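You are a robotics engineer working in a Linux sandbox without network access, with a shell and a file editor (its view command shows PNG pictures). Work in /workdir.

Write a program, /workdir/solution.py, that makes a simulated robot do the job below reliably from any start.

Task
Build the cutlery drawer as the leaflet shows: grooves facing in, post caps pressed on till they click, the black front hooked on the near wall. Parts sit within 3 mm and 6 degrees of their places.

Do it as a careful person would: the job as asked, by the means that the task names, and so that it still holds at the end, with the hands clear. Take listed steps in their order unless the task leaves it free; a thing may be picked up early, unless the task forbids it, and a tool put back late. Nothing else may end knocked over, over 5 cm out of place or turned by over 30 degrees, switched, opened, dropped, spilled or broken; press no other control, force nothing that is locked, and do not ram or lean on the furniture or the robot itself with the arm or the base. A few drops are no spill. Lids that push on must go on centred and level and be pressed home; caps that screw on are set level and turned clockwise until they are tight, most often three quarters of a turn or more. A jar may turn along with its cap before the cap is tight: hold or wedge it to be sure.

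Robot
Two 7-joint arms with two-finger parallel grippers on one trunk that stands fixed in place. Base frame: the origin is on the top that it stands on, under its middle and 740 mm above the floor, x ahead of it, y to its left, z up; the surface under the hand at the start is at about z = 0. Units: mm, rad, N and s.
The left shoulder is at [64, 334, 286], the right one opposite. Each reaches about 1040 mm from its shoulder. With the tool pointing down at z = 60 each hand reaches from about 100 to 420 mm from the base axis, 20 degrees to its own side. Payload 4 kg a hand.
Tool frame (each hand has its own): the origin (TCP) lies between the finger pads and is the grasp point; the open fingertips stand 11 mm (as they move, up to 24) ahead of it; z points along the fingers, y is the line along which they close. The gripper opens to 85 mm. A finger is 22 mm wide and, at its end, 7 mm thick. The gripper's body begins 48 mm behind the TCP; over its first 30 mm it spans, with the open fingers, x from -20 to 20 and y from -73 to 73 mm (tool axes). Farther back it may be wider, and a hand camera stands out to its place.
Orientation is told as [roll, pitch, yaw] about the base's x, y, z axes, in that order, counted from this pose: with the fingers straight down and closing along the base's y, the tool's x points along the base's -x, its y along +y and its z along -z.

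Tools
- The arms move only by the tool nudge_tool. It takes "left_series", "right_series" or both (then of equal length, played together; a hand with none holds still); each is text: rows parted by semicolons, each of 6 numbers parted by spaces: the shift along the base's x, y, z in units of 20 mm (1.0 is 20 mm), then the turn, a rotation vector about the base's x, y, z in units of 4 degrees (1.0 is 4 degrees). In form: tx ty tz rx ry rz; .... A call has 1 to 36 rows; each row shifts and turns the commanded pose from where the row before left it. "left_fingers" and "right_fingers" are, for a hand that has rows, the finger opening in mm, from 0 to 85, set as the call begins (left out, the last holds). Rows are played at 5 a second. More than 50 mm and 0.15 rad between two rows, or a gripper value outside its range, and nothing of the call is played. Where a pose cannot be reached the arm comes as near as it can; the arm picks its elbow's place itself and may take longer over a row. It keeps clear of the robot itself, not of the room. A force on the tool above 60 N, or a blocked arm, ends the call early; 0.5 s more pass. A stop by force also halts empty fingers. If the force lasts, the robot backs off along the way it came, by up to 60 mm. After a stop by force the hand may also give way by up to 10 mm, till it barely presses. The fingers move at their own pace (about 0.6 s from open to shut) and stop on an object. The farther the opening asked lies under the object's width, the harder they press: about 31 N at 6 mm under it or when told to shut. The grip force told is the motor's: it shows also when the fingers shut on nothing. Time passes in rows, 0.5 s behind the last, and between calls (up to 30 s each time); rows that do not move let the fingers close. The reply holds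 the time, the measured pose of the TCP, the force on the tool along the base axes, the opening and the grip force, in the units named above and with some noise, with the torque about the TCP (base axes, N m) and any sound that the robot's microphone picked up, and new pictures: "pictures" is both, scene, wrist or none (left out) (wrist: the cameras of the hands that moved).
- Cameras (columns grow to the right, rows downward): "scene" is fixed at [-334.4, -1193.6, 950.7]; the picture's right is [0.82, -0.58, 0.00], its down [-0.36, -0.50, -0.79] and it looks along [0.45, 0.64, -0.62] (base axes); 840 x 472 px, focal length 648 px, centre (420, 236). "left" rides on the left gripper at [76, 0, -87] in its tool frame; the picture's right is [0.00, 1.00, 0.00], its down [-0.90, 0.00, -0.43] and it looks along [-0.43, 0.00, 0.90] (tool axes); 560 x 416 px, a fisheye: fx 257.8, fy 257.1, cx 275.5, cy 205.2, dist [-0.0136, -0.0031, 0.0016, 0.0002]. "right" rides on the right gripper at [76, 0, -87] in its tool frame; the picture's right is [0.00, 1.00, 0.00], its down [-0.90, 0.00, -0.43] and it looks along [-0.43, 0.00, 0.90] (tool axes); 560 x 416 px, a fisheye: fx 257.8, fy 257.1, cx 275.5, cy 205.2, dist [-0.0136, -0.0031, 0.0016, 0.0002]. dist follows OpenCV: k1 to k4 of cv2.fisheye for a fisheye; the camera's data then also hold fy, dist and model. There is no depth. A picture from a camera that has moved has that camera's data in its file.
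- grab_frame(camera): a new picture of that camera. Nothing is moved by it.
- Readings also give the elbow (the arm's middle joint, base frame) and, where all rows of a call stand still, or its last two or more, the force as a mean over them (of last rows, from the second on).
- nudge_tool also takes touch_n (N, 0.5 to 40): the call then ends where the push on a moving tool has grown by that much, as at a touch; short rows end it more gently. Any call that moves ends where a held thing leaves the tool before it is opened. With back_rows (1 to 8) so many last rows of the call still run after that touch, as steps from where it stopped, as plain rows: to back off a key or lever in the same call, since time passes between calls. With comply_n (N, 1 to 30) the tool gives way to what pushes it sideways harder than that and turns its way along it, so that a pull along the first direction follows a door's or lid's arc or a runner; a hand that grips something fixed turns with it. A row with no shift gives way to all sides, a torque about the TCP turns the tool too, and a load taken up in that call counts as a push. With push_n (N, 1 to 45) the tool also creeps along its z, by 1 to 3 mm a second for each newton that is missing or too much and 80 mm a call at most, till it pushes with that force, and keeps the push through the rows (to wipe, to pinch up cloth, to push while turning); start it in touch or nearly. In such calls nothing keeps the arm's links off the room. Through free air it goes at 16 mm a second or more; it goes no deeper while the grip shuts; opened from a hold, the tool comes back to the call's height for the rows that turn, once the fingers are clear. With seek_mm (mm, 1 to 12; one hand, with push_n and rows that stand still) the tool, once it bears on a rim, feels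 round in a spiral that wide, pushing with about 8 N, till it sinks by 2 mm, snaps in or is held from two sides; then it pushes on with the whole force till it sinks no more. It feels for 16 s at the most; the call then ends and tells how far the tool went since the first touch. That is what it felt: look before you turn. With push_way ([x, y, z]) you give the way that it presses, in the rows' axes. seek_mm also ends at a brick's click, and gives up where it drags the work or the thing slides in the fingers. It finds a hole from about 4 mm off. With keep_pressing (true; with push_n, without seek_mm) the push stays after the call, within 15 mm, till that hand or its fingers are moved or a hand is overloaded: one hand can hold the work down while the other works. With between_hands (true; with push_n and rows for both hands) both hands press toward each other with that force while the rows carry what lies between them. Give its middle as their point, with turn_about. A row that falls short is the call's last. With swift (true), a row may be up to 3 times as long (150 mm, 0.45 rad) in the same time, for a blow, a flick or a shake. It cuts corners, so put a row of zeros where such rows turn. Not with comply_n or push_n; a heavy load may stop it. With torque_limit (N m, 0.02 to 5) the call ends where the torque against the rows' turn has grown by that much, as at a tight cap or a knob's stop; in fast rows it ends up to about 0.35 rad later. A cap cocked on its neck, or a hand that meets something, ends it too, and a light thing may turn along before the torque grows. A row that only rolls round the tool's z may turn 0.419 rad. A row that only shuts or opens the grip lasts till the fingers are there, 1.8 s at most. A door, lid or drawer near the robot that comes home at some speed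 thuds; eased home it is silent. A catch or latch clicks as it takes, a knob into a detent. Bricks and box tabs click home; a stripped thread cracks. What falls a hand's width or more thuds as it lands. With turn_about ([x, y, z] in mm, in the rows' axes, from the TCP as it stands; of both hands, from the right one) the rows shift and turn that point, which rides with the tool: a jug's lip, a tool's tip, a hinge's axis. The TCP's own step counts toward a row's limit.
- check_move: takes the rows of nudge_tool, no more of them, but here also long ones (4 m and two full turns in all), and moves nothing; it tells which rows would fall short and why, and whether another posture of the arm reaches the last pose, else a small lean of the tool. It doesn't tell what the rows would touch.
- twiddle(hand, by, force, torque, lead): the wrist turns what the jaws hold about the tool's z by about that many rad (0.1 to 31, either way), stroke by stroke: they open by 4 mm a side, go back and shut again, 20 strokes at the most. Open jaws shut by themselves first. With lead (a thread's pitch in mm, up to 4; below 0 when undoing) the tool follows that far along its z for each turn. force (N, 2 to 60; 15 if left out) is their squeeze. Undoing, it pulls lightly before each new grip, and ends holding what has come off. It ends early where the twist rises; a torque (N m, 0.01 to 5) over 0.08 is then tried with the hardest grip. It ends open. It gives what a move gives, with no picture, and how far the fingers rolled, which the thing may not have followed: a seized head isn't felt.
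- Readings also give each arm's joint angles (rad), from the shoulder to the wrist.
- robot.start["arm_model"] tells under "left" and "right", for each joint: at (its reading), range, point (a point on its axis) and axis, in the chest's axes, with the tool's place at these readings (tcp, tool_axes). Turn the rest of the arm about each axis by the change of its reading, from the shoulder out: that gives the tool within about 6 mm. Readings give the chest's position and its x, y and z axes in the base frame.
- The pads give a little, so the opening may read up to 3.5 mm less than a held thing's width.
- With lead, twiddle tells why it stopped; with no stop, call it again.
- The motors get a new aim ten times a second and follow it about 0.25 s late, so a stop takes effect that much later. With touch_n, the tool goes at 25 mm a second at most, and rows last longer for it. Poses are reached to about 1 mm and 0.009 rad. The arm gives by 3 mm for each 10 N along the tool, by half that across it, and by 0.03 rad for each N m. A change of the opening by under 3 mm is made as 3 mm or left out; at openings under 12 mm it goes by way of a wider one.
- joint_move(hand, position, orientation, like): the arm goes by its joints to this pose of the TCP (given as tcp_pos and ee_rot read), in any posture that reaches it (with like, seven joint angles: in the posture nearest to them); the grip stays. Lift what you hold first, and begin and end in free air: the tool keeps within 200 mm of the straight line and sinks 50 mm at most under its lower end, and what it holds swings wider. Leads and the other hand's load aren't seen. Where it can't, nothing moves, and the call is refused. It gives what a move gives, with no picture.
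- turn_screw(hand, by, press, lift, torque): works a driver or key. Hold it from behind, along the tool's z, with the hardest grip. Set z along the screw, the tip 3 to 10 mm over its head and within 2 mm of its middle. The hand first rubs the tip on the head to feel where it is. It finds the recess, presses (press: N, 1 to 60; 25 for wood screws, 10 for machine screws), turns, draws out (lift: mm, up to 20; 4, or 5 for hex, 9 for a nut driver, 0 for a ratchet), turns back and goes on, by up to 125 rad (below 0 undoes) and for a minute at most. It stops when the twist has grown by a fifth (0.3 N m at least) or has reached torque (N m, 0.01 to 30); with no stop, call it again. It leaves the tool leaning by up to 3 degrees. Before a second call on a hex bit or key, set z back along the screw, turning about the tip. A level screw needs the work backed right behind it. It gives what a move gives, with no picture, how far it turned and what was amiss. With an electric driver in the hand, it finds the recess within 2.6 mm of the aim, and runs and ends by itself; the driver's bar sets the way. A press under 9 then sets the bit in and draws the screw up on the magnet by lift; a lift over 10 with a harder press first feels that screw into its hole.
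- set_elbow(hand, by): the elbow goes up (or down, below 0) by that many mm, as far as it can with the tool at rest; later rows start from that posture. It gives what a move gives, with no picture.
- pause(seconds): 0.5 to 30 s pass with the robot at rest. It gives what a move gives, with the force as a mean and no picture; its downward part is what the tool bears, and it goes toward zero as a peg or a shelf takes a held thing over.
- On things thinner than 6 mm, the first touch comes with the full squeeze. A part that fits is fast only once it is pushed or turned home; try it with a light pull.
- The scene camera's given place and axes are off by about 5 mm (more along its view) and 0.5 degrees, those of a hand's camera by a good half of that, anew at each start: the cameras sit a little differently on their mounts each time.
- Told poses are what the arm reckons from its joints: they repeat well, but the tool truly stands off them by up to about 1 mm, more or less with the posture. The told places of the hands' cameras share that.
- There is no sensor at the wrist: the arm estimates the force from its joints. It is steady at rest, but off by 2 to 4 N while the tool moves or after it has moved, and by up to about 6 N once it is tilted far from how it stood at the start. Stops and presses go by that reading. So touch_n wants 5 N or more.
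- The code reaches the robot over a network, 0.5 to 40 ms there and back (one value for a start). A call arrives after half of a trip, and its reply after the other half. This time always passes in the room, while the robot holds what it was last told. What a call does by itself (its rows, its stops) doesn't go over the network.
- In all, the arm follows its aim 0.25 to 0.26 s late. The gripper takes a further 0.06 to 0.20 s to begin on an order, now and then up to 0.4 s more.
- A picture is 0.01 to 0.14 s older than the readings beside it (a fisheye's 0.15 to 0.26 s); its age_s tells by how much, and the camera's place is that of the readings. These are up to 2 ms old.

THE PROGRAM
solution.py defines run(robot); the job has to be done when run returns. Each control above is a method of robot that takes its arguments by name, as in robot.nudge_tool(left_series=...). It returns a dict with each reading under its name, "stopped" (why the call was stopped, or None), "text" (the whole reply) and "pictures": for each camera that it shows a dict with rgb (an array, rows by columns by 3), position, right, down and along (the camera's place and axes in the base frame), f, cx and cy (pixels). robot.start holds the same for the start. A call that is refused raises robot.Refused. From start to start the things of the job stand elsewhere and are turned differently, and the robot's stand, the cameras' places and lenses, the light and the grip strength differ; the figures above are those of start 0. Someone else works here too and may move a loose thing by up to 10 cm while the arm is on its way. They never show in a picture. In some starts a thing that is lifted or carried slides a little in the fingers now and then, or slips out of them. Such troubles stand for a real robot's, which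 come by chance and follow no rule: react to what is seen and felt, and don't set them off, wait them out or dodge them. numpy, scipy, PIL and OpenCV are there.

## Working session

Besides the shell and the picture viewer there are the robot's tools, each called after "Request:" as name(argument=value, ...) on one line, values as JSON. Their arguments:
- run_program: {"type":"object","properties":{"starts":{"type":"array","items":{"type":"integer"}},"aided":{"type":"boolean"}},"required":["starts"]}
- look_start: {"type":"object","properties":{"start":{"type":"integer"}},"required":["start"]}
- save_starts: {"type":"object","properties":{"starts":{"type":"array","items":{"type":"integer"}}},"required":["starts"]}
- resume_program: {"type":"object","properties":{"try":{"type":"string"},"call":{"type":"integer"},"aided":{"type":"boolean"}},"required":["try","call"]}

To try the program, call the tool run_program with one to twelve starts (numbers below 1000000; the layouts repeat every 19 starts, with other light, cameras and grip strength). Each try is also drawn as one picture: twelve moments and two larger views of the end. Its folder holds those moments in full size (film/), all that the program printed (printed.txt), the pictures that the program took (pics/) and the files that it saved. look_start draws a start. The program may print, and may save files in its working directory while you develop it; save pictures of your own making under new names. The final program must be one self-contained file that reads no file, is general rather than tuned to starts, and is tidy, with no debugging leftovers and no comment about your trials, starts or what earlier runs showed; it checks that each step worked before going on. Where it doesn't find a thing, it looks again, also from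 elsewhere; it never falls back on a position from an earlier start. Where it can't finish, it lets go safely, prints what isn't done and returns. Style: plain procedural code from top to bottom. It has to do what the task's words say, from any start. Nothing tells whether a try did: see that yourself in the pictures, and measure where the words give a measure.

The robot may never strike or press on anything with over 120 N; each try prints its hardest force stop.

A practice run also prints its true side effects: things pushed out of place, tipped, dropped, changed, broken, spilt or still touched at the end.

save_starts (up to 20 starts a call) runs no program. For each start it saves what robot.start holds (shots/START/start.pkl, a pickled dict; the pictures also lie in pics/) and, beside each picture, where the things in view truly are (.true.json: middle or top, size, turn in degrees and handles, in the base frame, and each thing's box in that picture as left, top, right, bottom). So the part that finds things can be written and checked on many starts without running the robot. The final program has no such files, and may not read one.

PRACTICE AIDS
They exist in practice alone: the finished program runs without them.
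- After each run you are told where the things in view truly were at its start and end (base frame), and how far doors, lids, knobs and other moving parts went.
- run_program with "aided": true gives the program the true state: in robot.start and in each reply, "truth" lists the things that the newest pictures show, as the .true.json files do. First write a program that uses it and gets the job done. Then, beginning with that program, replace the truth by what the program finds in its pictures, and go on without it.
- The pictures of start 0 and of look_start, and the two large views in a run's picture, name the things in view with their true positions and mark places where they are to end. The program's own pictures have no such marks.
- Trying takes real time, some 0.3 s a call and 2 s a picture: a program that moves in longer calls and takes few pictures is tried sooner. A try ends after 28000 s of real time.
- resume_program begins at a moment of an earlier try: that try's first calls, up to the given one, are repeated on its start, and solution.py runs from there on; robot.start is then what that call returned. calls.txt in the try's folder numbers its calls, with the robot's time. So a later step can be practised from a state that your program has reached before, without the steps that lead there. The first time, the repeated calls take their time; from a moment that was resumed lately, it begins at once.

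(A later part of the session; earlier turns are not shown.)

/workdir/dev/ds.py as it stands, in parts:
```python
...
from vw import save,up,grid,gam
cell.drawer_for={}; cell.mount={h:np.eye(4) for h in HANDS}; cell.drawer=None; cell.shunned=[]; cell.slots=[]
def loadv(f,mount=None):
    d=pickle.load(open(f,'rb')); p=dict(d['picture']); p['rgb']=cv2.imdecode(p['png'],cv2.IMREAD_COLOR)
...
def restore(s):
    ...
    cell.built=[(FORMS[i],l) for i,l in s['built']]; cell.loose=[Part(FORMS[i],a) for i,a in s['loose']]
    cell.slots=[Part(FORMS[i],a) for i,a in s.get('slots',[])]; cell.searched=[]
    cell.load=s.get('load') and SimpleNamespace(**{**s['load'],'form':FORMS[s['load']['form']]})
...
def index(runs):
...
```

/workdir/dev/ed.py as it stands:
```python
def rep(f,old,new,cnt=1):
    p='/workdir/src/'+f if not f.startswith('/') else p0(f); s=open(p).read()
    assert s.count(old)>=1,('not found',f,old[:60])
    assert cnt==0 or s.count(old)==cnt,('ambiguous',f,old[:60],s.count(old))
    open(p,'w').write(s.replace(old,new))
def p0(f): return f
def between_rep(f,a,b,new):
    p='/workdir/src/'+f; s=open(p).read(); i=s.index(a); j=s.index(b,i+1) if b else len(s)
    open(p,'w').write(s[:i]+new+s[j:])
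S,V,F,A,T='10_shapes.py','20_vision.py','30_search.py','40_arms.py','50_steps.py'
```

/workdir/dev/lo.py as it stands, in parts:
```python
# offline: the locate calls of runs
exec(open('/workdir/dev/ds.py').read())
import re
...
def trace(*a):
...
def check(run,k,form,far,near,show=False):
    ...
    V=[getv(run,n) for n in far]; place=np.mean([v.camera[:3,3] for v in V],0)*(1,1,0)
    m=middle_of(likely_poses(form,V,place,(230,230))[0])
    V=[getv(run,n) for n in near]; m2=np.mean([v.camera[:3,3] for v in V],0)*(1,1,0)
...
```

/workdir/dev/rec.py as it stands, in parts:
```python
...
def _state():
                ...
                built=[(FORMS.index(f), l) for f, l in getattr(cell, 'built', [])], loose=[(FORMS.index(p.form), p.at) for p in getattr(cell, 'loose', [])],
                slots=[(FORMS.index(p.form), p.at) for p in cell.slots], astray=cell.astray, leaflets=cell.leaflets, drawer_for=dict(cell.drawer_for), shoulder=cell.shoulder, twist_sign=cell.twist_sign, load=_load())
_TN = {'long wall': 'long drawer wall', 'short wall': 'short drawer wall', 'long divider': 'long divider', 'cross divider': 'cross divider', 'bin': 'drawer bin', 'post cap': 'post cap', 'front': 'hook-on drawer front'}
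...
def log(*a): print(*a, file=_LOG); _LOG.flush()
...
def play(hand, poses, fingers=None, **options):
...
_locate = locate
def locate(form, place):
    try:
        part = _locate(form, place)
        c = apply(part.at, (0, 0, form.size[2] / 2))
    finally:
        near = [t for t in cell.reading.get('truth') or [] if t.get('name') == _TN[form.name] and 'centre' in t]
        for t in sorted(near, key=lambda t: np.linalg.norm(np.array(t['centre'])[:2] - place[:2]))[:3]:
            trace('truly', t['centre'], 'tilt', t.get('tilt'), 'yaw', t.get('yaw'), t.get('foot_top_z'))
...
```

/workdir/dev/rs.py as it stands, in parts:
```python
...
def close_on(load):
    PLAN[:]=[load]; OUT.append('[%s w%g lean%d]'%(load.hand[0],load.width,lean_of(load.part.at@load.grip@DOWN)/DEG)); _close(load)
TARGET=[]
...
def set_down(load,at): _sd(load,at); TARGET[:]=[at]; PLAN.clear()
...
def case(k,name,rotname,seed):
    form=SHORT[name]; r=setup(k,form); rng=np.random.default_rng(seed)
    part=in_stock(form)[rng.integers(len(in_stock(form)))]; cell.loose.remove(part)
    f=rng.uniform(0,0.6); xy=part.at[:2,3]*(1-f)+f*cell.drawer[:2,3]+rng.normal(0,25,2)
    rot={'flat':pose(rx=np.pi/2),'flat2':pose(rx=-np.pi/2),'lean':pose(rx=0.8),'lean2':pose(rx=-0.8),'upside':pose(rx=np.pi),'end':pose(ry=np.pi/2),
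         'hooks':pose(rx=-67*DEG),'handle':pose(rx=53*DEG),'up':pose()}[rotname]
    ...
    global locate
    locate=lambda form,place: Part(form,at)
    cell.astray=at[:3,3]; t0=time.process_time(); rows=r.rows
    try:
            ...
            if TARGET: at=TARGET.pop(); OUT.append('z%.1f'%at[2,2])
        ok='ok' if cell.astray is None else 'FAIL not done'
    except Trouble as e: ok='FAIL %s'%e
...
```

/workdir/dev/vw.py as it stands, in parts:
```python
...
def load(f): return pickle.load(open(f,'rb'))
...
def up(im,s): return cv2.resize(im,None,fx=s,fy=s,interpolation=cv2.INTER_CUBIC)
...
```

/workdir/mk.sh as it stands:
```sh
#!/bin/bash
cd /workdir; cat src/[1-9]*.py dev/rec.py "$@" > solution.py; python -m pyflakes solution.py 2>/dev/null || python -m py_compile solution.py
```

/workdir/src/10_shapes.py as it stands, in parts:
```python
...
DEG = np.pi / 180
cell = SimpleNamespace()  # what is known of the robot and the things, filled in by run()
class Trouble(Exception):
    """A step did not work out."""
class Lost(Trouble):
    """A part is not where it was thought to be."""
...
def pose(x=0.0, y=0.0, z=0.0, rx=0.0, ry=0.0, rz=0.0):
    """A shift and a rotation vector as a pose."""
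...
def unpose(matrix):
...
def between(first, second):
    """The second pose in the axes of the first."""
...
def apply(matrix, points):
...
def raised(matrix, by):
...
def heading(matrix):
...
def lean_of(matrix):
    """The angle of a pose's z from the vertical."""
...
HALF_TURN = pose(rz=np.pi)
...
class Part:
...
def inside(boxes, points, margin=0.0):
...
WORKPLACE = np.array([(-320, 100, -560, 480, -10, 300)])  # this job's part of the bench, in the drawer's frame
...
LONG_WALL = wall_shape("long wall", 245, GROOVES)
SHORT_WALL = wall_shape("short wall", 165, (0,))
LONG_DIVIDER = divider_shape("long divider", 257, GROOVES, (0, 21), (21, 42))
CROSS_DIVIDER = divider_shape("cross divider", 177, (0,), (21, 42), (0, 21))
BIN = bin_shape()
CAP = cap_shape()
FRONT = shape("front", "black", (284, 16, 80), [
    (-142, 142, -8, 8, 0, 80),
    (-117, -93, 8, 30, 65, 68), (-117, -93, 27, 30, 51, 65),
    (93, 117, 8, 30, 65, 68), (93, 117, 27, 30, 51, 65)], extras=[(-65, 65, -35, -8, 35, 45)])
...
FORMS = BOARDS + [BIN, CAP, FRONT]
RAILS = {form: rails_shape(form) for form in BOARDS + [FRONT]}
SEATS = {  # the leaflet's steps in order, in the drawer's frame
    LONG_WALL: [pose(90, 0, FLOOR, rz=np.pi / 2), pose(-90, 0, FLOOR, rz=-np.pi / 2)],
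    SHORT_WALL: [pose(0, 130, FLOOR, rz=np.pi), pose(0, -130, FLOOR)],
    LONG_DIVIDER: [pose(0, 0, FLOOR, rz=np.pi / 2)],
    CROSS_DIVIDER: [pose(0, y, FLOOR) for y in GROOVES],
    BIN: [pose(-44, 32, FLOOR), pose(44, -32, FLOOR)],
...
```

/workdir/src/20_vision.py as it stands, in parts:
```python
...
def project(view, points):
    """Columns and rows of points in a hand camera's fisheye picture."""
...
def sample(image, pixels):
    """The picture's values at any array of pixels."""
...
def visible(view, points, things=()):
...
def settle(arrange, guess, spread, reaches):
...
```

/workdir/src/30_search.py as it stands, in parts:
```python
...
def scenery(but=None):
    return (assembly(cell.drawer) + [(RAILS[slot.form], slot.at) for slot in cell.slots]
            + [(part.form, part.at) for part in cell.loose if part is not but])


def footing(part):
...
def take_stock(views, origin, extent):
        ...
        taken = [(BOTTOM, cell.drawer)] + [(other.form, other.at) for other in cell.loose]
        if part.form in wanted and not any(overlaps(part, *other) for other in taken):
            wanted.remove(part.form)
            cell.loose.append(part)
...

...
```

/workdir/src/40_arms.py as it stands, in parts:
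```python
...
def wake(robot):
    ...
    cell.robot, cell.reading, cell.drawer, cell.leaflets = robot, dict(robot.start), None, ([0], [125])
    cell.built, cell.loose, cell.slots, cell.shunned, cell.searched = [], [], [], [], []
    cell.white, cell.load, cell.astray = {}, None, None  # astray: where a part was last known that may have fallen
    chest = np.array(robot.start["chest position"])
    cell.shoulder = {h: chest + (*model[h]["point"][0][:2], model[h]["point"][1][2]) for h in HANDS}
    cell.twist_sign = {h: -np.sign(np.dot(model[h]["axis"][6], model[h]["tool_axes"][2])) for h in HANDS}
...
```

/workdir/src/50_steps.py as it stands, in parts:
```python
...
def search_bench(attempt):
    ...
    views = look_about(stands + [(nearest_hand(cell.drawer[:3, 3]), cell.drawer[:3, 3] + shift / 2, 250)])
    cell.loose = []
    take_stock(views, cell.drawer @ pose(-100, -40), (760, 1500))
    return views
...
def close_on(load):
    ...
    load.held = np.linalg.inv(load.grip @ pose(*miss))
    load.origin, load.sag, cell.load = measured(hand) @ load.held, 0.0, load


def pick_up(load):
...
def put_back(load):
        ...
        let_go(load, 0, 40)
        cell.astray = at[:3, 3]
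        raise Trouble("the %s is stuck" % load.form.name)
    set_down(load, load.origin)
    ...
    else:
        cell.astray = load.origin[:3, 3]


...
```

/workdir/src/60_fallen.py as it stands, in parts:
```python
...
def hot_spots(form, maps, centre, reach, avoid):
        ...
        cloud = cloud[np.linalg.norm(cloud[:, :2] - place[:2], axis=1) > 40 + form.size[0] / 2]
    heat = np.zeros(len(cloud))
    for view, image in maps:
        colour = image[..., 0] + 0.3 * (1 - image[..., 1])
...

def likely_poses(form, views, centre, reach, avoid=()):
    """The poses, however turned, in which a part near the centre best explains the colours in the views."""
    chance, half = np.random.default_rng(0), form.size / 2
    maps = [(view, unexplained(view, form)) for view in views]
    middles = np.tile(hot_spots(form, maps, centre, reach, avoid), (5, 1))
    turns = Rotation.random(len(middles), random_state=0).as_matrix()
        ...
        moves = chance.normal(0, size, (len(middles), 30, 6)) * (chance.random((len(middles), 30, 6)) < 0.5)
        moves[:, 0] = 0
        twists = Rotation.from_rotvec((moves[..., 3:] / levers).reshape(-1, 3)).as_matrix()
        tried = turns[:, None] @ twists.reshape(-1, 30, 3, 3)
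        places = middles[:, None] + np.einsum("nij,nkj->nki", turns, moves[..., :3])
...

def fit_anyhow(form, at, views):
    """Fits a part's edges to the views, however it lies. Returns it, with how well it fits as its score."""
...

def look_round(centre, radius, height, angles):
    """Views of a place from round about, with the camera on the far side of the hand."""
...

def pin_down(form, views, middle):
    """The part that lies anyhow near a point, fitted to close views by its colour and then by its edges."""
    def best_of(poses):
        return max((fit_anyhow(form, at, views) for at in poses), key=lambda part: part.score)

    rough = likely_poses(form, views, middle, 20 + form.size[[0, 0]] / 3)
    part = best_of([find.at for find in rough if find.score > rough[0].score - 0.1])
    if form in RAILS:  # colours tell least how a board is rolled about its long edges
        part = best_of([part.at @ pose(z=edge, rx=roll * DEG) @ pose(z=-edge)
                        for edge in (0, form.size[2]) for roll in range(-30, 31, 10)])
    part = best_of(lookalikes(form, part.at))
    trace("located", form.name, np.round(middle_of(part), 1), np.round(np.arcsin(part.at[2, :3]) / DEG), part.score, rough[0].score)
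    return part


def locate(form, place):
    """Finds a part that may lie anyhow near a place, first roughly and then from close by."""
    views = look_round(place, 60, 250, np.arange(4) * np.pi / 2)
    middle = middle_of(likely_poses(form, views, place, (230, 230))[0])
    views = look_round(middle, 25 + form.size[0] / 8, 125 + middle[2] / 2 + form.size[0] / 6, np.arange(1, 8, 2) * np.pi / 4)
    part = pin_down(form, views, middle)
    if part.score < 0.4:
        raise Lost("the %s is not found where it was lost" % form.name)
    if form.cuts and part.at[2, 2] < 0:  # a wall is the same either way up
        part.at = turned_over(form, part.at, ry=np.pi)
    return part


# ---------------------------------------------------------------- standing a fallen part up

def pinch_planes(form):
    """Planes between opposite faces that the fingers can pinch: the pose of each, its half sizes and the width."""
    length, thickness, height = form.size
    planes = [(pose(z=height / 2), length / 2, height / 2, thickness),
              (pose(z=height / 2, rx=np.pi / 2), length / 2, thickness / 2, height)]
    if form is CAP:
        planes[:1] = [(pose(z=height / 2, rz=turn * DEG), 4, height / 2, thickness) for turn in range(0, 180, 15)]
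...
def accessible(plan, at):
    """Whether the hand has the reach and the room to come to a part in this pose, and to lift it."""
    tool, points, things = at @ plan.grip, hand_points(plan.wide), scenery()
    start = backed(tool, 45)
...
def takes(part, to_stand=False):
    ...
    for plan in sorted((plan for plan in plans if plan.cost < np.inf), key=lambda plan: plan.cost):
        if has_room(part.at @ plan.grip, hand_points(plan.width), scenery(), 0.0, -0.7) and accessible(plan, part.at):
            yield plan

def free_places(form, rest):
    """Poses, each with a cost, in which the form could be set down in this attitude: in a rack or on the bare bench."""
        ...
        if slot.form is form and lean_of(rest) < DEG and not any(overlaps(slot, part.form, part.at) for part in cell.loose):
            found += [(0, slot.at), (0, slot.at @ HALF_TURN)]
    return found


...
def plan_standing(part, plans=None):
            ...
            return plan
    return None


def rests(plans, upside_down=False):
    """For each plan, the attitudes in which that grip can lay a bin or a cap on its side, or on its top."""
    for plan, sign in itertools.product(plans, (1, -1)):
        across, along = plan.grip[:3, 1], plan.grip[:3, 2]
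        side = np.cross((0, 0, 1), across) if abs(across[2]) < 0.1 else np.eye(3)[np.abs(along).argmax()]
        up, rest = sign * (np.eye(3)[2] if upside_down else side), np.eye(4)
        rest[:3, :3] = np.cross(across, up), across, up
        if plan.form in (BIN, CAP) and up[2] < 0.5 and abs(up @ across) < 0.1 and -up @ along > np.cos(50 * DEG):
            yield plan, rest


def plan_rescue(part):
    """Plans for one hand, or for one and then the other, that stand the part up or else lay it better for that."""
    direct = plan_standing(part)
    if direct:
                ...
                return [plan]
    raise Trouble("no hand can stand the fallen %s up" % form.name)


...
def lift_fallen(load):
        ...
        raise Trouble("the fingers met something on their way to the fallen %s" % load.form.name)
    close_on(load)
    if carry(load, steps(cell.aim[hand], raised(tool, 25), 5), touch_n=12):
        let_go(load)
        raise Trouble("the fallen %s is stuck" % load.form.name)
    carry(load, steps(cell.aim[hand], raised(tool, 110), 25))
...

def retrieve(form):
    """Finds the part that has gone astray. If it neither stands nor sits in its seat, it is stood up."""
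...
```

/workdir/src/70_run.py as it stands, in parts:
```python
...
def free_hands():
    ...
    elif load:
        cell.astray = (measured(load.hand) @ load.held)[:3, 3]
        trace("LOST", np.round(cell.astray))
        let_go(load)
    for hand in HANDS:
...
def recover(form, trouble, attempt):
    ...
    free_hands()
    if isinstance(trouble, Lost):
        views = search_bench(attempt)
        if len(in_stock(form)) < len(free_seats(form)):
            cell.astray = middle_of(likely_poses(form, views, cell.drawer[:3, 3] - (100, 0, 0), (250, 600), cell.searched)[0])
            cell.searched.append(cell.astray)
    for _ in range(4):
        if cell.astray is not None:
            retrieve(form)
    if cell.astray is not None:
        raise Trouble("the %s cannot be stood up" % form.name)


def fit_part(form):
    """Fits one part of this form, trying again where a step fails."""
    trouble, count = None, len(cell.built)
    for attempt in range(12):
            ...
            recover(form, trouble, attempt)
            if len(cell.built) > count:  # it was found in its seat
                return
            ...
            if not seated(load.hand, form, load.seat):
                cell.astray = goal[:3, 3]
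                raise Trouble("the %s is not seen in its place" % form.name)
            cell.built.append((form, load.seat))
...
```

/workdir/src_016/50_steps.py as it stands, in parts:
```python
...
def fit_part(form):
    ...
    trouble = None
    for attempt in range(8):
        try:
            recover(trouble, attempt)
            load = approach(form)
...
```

View /workdir/pics/t.png

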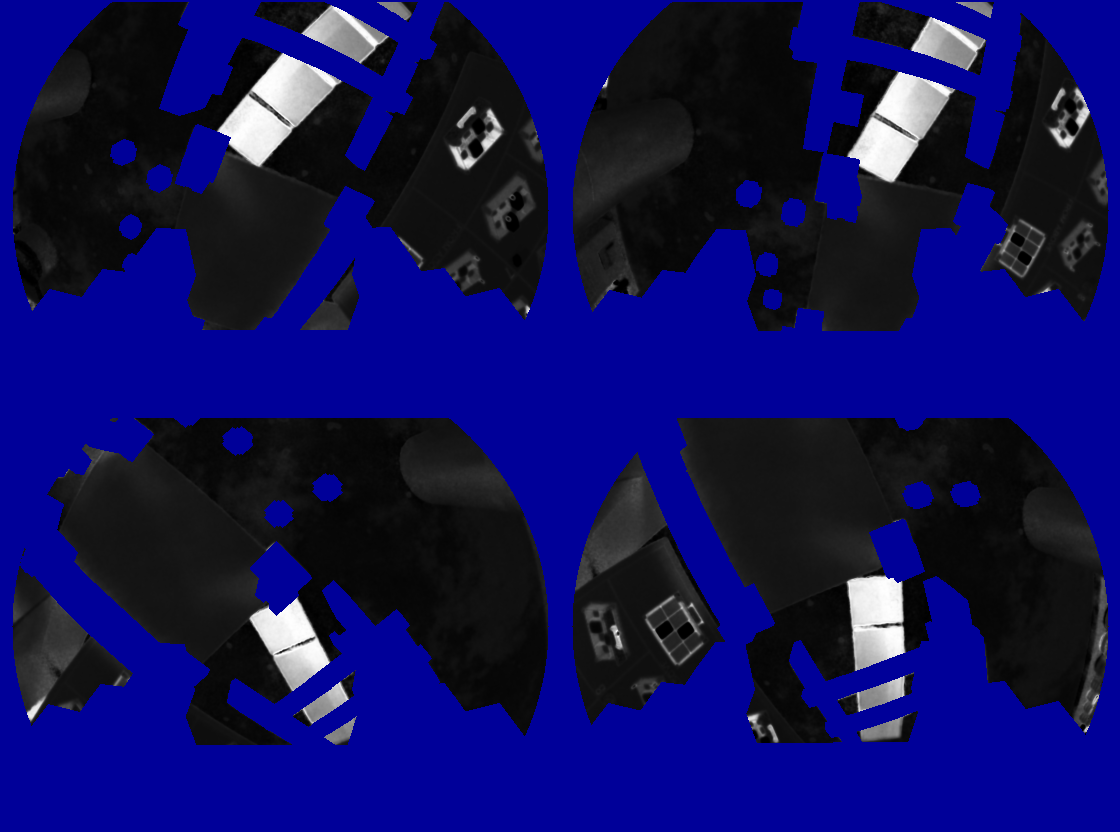

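```bash
cd /workdir && python - <<'EOF'
exec(open('dev/ed.py').read())
R='60_fallen.py'; U='70_run.py'
rep(R,'''def likely_poses(form, views, centre, reach, avoid=()):''','''def colour_maps(form, views):
    return [(view, unexplained(view, form)) for view in views]


def likely_poses(form, maps, centre, reach, avoid=()):''')
rep(R,'''    maps = [(view, unexplained(view, form)) for view in views]
    middles = np.tile''','''    middles = np.tile''')
rep(R,'''    heat = np.zeros(len(cloud))
''','''    if not len(cloud):
        raise Lost("the %s is not on its part of the bench" % form.name)
    heat = np.zeros(len(cloud))
''')
between_rep(R,"def fit_anyhow(form","def look_round(",'''def unevenness(form, at, views):
    """How uneven the form's telltales look in this pose: above 0 if it is the right way round."""
    found = []
    for view, box in itertools.product(views, TELLTALES.get(form, ())):
        points = apply(at, box_points([box], 2))
        points = points[visible(view, points, scenery() + [(form, at)])]
        if len(points) > 15:
            shades = np.log(sample(view.rgb, project(view, points)) / cell.white[view.hand] + 0.05)
            found.append(min(shades.std(0).mean(), 0.3) - 0.1)
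    return sum(found) / (len(found) + 1)


def fit_anyhow(form, at, maps):
    """Fits a part's edges to the views, however it lies. Returns it, with how well it fits as its score."""
    views, others, half = [view for view, _ in maps], scenery(), form.size / 2
    spread = np.r_[2, 2, 2, 2 / np.hypot(np.roll(half, 1), np.roll(half, 2))]
    spread[3:] *= (3, 3, 0) if form is CAP else 1

    def placed(values):
        return at @ pose(*values[:3]) @ turned_over(form, np.eye(4), **dict(zip(("rx", "ry", "rz"), values[3:])))

    values, _, found = settle(lambda v: [(view, form, placed(v), others) for view in views], np.zeros(6), spread, (5, 3, 2))
    part = Part(form, placed(values))
    points = apply(part.at, box_points(form.boxes, 8))
    sunk = sum(inside(other.boxes, apply(np.linalg.inv(place), points), -2.5).mean() for other, place in others)
    colour = colour_fit(form, maps, part.at[None, :3, :3], middle_of(part)[None])[0]
    part.score = (found.sum() / (len(found) + 10) + colour + 2 * unevenness(form, part.at, views)
                  + 0.06 * part.at[2, 2] + 0.03 * min(lowest(form, part.at) + 2, 0) - 3 * sunk)
    trace("fit", np.round(middle_of(part)), np.round(np.arcsin(part.at[2, :3]) / DEG), round(found.mean(), 2), len(found), colour, unevenness(form, part.at, views), sunk, lowest(form, part.at), part.score)
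    return part


''')
between_rep(R,"def pin_down(form","# ---------------------------------------------------------------- standing",'''def pin_down(form, views, middle):
    """The part that lies anyhow near a point, fitted to close views by its colour and then by its edges."""
    def best_of(poses):
        return max((fit_anyhow(form, at, maps) for at in poses), key=lambda part: part.score)

    maps = colour_maps(form, views)
    rough = likely_poses(form, maps, middle, 20 + form.size[[0, 0]] / 3)
    part = best_of([find.at for find in rough if find.score > rough[0].score - 0.1])
    if form in RAILS:  # colours tell least how a board is rolled about its long edges
        part = best_of([part.at @ pose(z=edge, rx=roll * DEG) @ pose(z=-edge)
                        for edge in (0, form.size[2]) for roll in range(-30, 31, 10)])
    part = best_of(lookalikes(form, part.at))
    trace("located", form.name, np.round(middle_of(part), 1), np.round(np.arcsin(part.at[2, :3]) / DEG), part.score, rough[0].score)
    return part


def locate(lost):
    """Finds a part that may lie anyhow near where it was last known: roughly, unless it was seen there, then closely."""
    form, middle = lost.form, middle_of(lost)
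    if not lost.score:
        views = look_round(middle, 60, 250, np.arange(4) * np.pi / 2)
        middle = middle_of(likely_poses(form, colour_maps(form, views), middle, (230, 230))[0])
    for _ in range(3):
        aim, radius, height = middle, 25 + form.size[0] / 8, 125 + middle[2] / 2 + form.size[0] / 6
        part = pin_down(form, look_round(aim, radius, height, np.arange(1, 8, 2) * np.pi / 4), aim)
        middle = middle_of(part)
        if np.linalg.norm((middle - aim)[:2]) < radius:
            break
    if part.score < 1.0:
        raise Lost("the %s is not found where it was lost" % form.name)
    if form.cuts and part.at[2, 2] < 0:  # a wall is the same either way up
        part.at = turned_over(form, part.at, ry=np.pi)
    return part


''')
rep(R,"tool, points, things = at @ plan.grip, hand_points(plan.wide), scenery()","tool, points, things = at @ plan.grip, hand_points(plan.wide), scenery(plan.part)")
rep(R,"hand_points(plan.width), scenery(), 0.0, -0.7)","hand_points(plan.width), scenery(part), 0.0, -0.7)")
rep(R,'''            found += [(0, slot.at), (0, slot.at @ HALF_TURN)]
    return found
''','''            found += [(0, slot.at), (0, slot.at @ HALF_TURN)]
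    return [(cost, at) for cost, at in found if all(gap_between(Part(form, at), part) > 70 for part in cell.astray)]
''')
rep(R,"def free_places(form",'''def gap_between(first, second):
    """How far two parts are apart, seen from above."""
    clouds = [apply(part.at, box_points(part.form.bulk[:1], 25))[:, :2] for part in (first, second)]
    return cKDTree(clouds[0]).query(clouds[1])[0].min()


def free_places(form''')
rep(R,'''    """Plans for one hand, or for one and then the other, that stand the part up or else lay it better for that."""
''','''    """Plans for one hand, or for one and then the other, that stand the part up or lay it better for that, or None."""
''')
rep(R,'''    raise Trouble("no hand can stand the fallen %s up" % form.name)
''','''    return None


def overhangs(other, part):
    points = apply(between(other.at, part.at), box_points(part.form.boxes, 5))
    return inside(other.form.bulk - (0, 0, 0, 0, 100, 0), points, -2).any()


def plan_clearing(part):
    """The plan that moves the nearest neighbour of a fallen part out of the way."""
    for other in sorted(cell.loose, key=lambda other: gap_between(other, part) - 50 * overhangs(other, part)):
        plan = gap_between(other, part) < 70 and plan_standing(other)
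        if plan:
            return [plan]
    raise Trouble("no hand can stand the fallen %s up" % part.form.name)
''')
rep(R,'''    close_on(load)
    if carry(load, steps(cell.aim[hand], raised(tool, 25), 5), touch_n=12):
        let_go(load)
        raise''','''    close_on(load)
    if carry(load, steps(cell.aim[hand], raised(tool, 25), 5), touch_n=12):
        raise''')
between_rep(R,"def retrieve(form)",None,'''def retrieve():
    """Finds the part that last went astray. If it neither stands nor sits in its seat, it is stood up."""
    part = locate(cell.astray.pop())
    form, upright, at = part.form, lean_of(part.at) < 5 * DEG, between(cell.drawer, part.at)
    seats = [seat for seat in free_seats(form) if upright and np.linalg.norm(seat[:3, 3] - at[:3, 3]) < 3]
    if seats:
        cell.built.append((form, seats[0]))
    elif upright and abs(part.at[2, 3] - footing(part)) < 3.5 and can_be_fitted(part):
        cell.loose.append(Part(form, pose(*part.at[:3, 3], rz=heading(part.at))))
    else:
        plans = not any(overhangs(other, part) for other in cell.loose) and plan_rescue(part)
        cell.astray.append(part)
        plans = plans or plan_clearing(part)
        for plan in plans: trace("rescue", plan.form.name, plan.hand, plan.width, np.round(unpose(plan.grip), 2), np.round(unpose(plan.target), 2))
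        lift_fallen(plans[0])
        if plans[1:]:
            hand_over(*plans)
        set_down(plans[-1], plans[-1].target)
        cell.astray.append(Part(plans[-1].form, plans[-1].target, 1.0))
''')
rep(T,'''    cell.loose.remove(part)
    cell.astray = part.at[:3, 3]
''','''    cell.loose.remove(part)
    cell.astray.append(Part(part.form, part.at))
''')
rep(T,'''    load.origin, load.sag, cell.load = measured(hand) @ load.held, 0.0, load
''','''    load.origin, load.sag, cell.load = measured(hand) @ load.held, 0.0, load
    cell.loose, cell.astray = ([part for part in parts if part is not load.part] for parts in (cell.loose, cell.astray))
''')
rep(T,'''    close_on(load)
    cell.loose.remove(load.part)
''','''    close_on(load)
''')
rep(T,"        cell.astray = at[:3, 3]\n","        cell.astray.append(Part(load.form, at, 1.0))\n")
rep(T,"        cell.astray = load.origin[:3, 3]\n","        cell.astray.append(Part(load.form, load.origin, 1.0))\n")
rep(A,'''    cell.built, cell.loose, cell.slots, cell.shunned, cell.searched = [], [], [], [], []
    cell.white, cell.load, cell.astray = {}, None, None  # astray: where a part was last known that may have fallen
''','''    cell.built, cell.loose, cell.slots, cell.shunned, cell.searched = [], [], [], [], []
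    cell.astray = []  # parts that may have fallen, as they were last known; without a score, only roughly
    cell.white, cell.load = {}, None
''')
rep(F,"[(part.form, part.at) for part in cell.loose if part is not but])","[(part.form, part.at) for part in cell.loose + cell.astray if part is not but])")
rep(F,'''        if part.form in wanted and not any(overlaps(part, *other) for other in taken):
''','''        ours = inside(WORKPLACE, between(cell.drawer, part.at)[None, :3, 3], 70)[0]
        if ours and part.form in wanted and not any(overlaps(part, *other) for other in taken):
''')
rep(U,'''        cell.astray = (measured(load.hand) @ load.held)[:3, 3]
        trace("LOST", np.round(cell.astray))
''','''        cell.astray.append(Part(load.form, measured(load.hand) @ load.held))
        trace("LOST", np.round(middle_of(cell.astray[-1])))
''')
between_rep(U,"    if isinstance(trouble, Lost):","def fit_part(",'''    if isinstance(trouble, Lost):
        maps = colour_maps(form, search_bench(attempt))
        find = likely_poses(form, maps, cell.drawer[:3, 3] - (100, 0, 0), (250, 600), cell.searched)[0]
        if find.score > 0.42 or len(in_stock(form)) < len(free_seats(form)):
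            cell.astray.append(find)
            cell.searched.append(middle_of(find))
    for _ in range(8):
        if cell.astray:
            retrieve()
    if cell.astray:
        raise Trouble("the %s cannot be stood up" % cell.astray[-1].form.name)


''')
rep(U,"                cell.astray = goal[:3, 3]\n","                cell.astray.append(Part(form, goal, 1.0))\n")
rep(U,"            if len(cell.built) > count:  # it was found in its seat","            if len(free_seats(form)) < count:  # it was found in its seat")
rep(U,"trouble, count = None, len(cell.built)","trouble, count = None, len(free_seats(form))")
rep(T,"    cell.loose = []\n    take_stock(views, cell.drawer @ pose(-100, -40), (760, 1500))","    cell.loose = []\n    take_stock(views, cell.drawer @ pose(-100, -40), (620, 1300))")
# dev files
s=open('dev/rec.py').read()
s=s.replace("astray=cell.astray,","astray2=[(FORMS.index(p.form), p.at) for p in cell.astray],")
s=s.replace("def locate(form, place):","def locate(lost):\n    form, place = lost.form, middle_of(lost)").replace("part = _locate(form, place)\n        c = apply(part.at, (0, 0, form.size[2] / 2))","part = _locate(lost); place = middle_of(part)").replace("place[:2]))[:3]","place[:2]))[:1]")
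open('dev/rec.py','w').write(s)
s=open('dev/ds.py').read()
s=s.replace("cell.searched=[]","cell.searched=[]; cell.astray=[Part(FORMS[i],a) for i,a in s.get('astray2',[])]").replace("cell.slots=[]\n","cell.slots=[]; cell.astray=[]\n")
open('dev/ds.py','w').write(s)
s=open('dev/lo.py').read()
s=s.replace("likely_poses(form,V,place","likely_poses(form,colour_maps(form,V),place")
open('dev/lo.py','w').write(s)
s=open('dev/rs.py').read()
s=s.replace("locate=lambda form,place: Part(form,at)","locate=lambda lost: Part(lost.form,lost.at,1.5)").replace("cell.astray=at[:3,3];","cell.astray=[Part(form,at)];").replace("range(4):\n            if cell.astray is None: break\n            retrieve(form)","range(8):\n            if not cell.astray: break\n            retrieve()").replace("if cell.astray is None else","if not cell.astray else")
s=s.replace("OUT.append('[%s w%g","OUT.append(load.form.name[:7]+'[%s w%g")
open('dev/rs.py','w').write(s)
EOF
(OMP_NUM_THREADS=1 python dev/lo.py 017_start52:0,1,2,3,4,5 017_start53:0,1 > /tmp/a.txt 2>&1 & OMP_NUM_THREADS=1 python dev/rs.py lw:flat:8-16 sw:flat:6-9 pc:upside:2 > /tmp/b.txt 2>&1; wait); cat /tmp/a.txt /tmp/b.txt | cut -c1-200
```

```text
start52:0 long wall far [-22 -63 67] 0.49| [348 388 14] [7 -83 2] s1.02 c0.55 z[-7 35] | true d[-17.2 -51 -6 ] tilt 92 z[0.0, 40.0] cpu 4
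start52:1 long wall far [1 -0 -0] 0.60| [128 155 30] [-0 0 90] s1.58 c0.56 z[0 61] | true d[-0.8 1.3 0.4] tilt 180 z[0.0, 60.0] cpu 4
start52:2 short wall far [21 -279 -0] 0.26| [465 525 35] [-3 13 77] s0.87 c0.33 z[0 70] | true d[154.8 554.5 1.2] tilt 0 z[4.0, 64.0] cpu 3
start52:3 short wall far [-18 2 -34] 0.28| [482 458 66] [-30 5 59] s0.82 c0.27 z[-1 134] | true d[172.1 488.2 32.2] tilt 0 z[4.0, 64.0] cpu 3
start52:4 short wall far [-7 48 -49] 0.33| [472 474 82] [-47 4 43] s0.82 c0.31 z[1 163] | true d[162 504.3 47.8] tilt 0 z[4.0, 64.0] cpu 3
start52:5 short wall far [-25 53 -49] 0.31| [488 471 85] [-70 15 13] s0.91 c0.32 z[-0 171] | true d[178 501.4 51.2] tilt 0 z[4.0, 64.0] cpu 3
start53:0 long wall far [53 -147 105] 0.45| [262 107 19] [-6 -84 1] s1.56 c0.66 z[0 38] | true d[-1 -0.5 0 ] tilt 89 z[0.0, 39.0] cpu 3
start53:1 long wall far [2 -1 9] 0.70| [263 108 20] [-7 -83 1] s1.62 c0.73 z[-0 39] | true d[-0.3 0.7 0.7] tilt 89 z[0.0, 39.0] cpu 4
5 lw flat 8 [-32. 124.  51.] low 46 long wa[l w60 lean15] long wa[r w10 lean48] z1.0 ok -> [-235.  -65.    0.] cpu 2.5 t 46
4 lw flat 9 [-83. 285.  89.] low 84 long wa[l w60 lean0] long wa[r w10 lean45] z1.0 ok -> [-50. 325.   4.] cpu 1.7 t 57
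2 lw flat 10 [-15. 291.  69.] low 64 long wa[l w60 lean0] long wa[r w10 lean45] z1.0 ok -> [  5. 325.   4.] cpu 2.1 t 59
6 lw flat 11 [ -4. 215.  69.] low 64 long wa[l w60 lean15] long wa[r w10 lean48] z1.0 ok -> [-50. 325.   4.] cpu 2.8 t 59
0 lw flat 12 [ 21. 158.  69.] low 64 long wa[r w60 lean14] long wa[l w10 lean48] z1.0 ok -> [  5. 325.   4.] cpu 2.4 t 51
1 lw flat 13 [ 26. 160.  19.] low 14 long wa[l w60 lean0] long wa[r w10 lean45] z1.0 ok -> [-235. -195.    0.] cpu 1.8 t 47
5 lw flat 14 [-79. 181.  85.] low 80 long wa[l w60 lean15] long wa[r w10 lean46] z1.0 ok -> [-235.  -65.    0.] cpu 1.3 t 42
4 lw flat 15 [-33. 143.  69.] low 64 long wa[l w60 lean15] long wa[r w10 lean48] z1.0 ok -> [ -55. -520.    0.] cpu 2.9 t 43
0 sw flat 6 [-127. -162.   85.] low 80 short w[r w60 lean15] short w[l w10 lean51] z1.0 ok -> [-235.  130.    0.] cpu 1.7 t 53
1 sw flat 7 [ -44. -135.   85.] low 80 short w[l w60 lean14] short w[r w10 lean48] z1.0 ok -> [ -80. -244.    4.] cpu 3.2 t 64
5 sw flat 8 [ -67. -108.   85.] low 80 short w[r w60 lean15] short w[l w10 lean51] z1.0 ok -> [ -80. -244.    4.] cpu 2.2 t 66
0 pc upside 0 [-139. -116.    8.] low -0 post ca[r w24 lean45] z0.0 post ca[r w24 lean45] z1.0 ok -> [-235. -455.    0.] cpu 3.9 t 44
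1 pc upside 1 [-79. -12.  80.] low 72 post ca[l w24 lean45] z0.0 post ca[r w24 lean45] z1.0 ok -> [  80. -455.    0.] cpu 5.7 t 55
```

```bash
cd /workdir && python - <<'EOF'
exec(open('dev/ed.py').read())
R='60_fallen.py'
rep(R,"        moves[:, 0] = 0\n","        moves[:, 0] = 0\n        moves[:, :10, 0] *= half[0] / half[2]  # a long part may be far out along its length\n")
between_rep(R,"    for _ in range(3):\n        aim, radius","    if form.cuts and part.at[2, 2] < 0",'''    finds, radius = [], 25 + form.size[0] / 8
    for turn in range(3):
        angles = np.arange(1, 8, 2) * np.pi / 4 + turn * np.pi / 6
        finds.append(pin_down(form, look_round(middle, radius, 125 + middle[2] / 2 + form.size[0] / 6, angles), middle))
        if finds[-1].score > 1.25 and np.linalg.norm((middle_of(finds[-1]) - middle)[:2]) < radius:
            break
        middle = middle_of(finds[-1])
    part = max(finds, key=lambda part: part.score)
    if part.score < 1.0:
        raise Lost("the %s is not found where it was lost" % form.name)
''')
EOF
cat > dev/drop.py <<'EOF'

# ---- development only: lets go of loads on purpose, early in the transport
_RNG = [None]; _DONE = set(); LIMIT = 950
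DROP_P = {LONG_WALL: 0.4, SHORT_WALL: 0.5, LONG_DIVIDER: 0.7, CROSS_DIVIDER: 0.6, BIN: 0.5, CAP: 0.4, FRONT: 1.0}
def _drop(load):
    rng = _RNG[0]
    here = cell.aim[load.hand]; way = (cell.drawer @ load.seat)[:3, 3] - (here @ load.held)[:3, 3]
    f = max(0, rng.uniform(-0.15, 0.45)); up = 0 if f == 0 else max(0, 108 - (here @ load.held)[2, 3])
    glide(load.hand, raised(here, up))
    glide(load.hand, pose(way[0] * f, way[1] * f, up) @ here @ pose(*rng.normal(0, 2, 2), 0, *rng.normal(0, 0.05, 3)))
    trace('!DROP', load.form.name, np.round((cell.aim[load.hand] @ load.held)[:3, 3]))
    play(load.hand, [cell.aim[load.hand]] * 3, min(85, load.width + 8))
    if load.width > 70: play(load.hand, [cell.aim[load.hand]] * 3, 60)
    raise Trouble('dropped on purpose')
_take_aim = take_aim
def take_aim(load):
    if len(cell.built) not in _DONE:
        _DONE.add(len(cell.built))
        if _RNG[0].random() < DROP_P[load.form]: _drop(load)
    return _take_aim(load)
class _Over(Exception): pass
_command = command
def command(control, **arguments):
    if cell.reading['time_s'] > LIMIT: raise _Over()
    return _command(control, **arguments)
def _drills(forms):
    for form in itertools.cycle(forms):
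        log('=====', 'drill', form.name, cell.reading['time_s'], 'cpu', round(_tm.process_time()))
        trouble, dropped = None, False
        for attempt in range(6):
            try:
                recover(form, trouble, attempt)
                if dropped: break
                load = approach(form); pick_up(load); dropped = True; _drop(load)
            except Trouble as error:
                trace('TROUBLE', error); trouble = error
        else:
            trace('!GAVE UP'); cell.astray = []
def run(robot):
    seed = int(np.asarray(robot.start['pictures']['left']['rgb']).astype(np.int64).sum()); _RNG[0] = np.random.default_rng(seed)
    mode = MODES[seed % len(MODES)]; trace('!MODE', mode, _os.getcwd())
    wake(robot)
    try:
        survey()
        if mode == 'late':
            for form in (LONG_WALL, SHORT_WALL): DROP_P[form] = 0
        if mode in ('walls', 'late'):
            for form in SEATS:
                while free_seats(form): fit_part(form)
        elif mode == 'small': _drills([CAP, BIN])
        elif mode == 'front':
            DROP_P[LONG_WALL] = 0; fit_part(LONG_WALL); fit_part(LONG_WALL); _drills([FRONT])
    except Trouble as trouble: print('Not done:', trouble)
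    except _Over: print('time is up')
MODES = ['walls', 'late', 'small', 'front']
EOF
./mk.sh dev/drop.py; OMP_NUM_THREADS=1 python dev/lo.py 017_start52:0 017_start53:0
```

```text
start52:0 long wall far [-3 -6 -3] 0.59| [364 440 21] [-7 83 2] s1.53 c0.65 z[-0 42] | true d[-1 1 0.8] tilt 92 z[0.0, 40.0] cpu 4
start53:0 long wall far [51 -148 105] 0.45| [262 107 19] [-6 -84 1] s1.56 c0.68 z[0 38] | true d[-1 -0.5 0 ] tilt 89 z[0.0, 39.0] cpu 4
```

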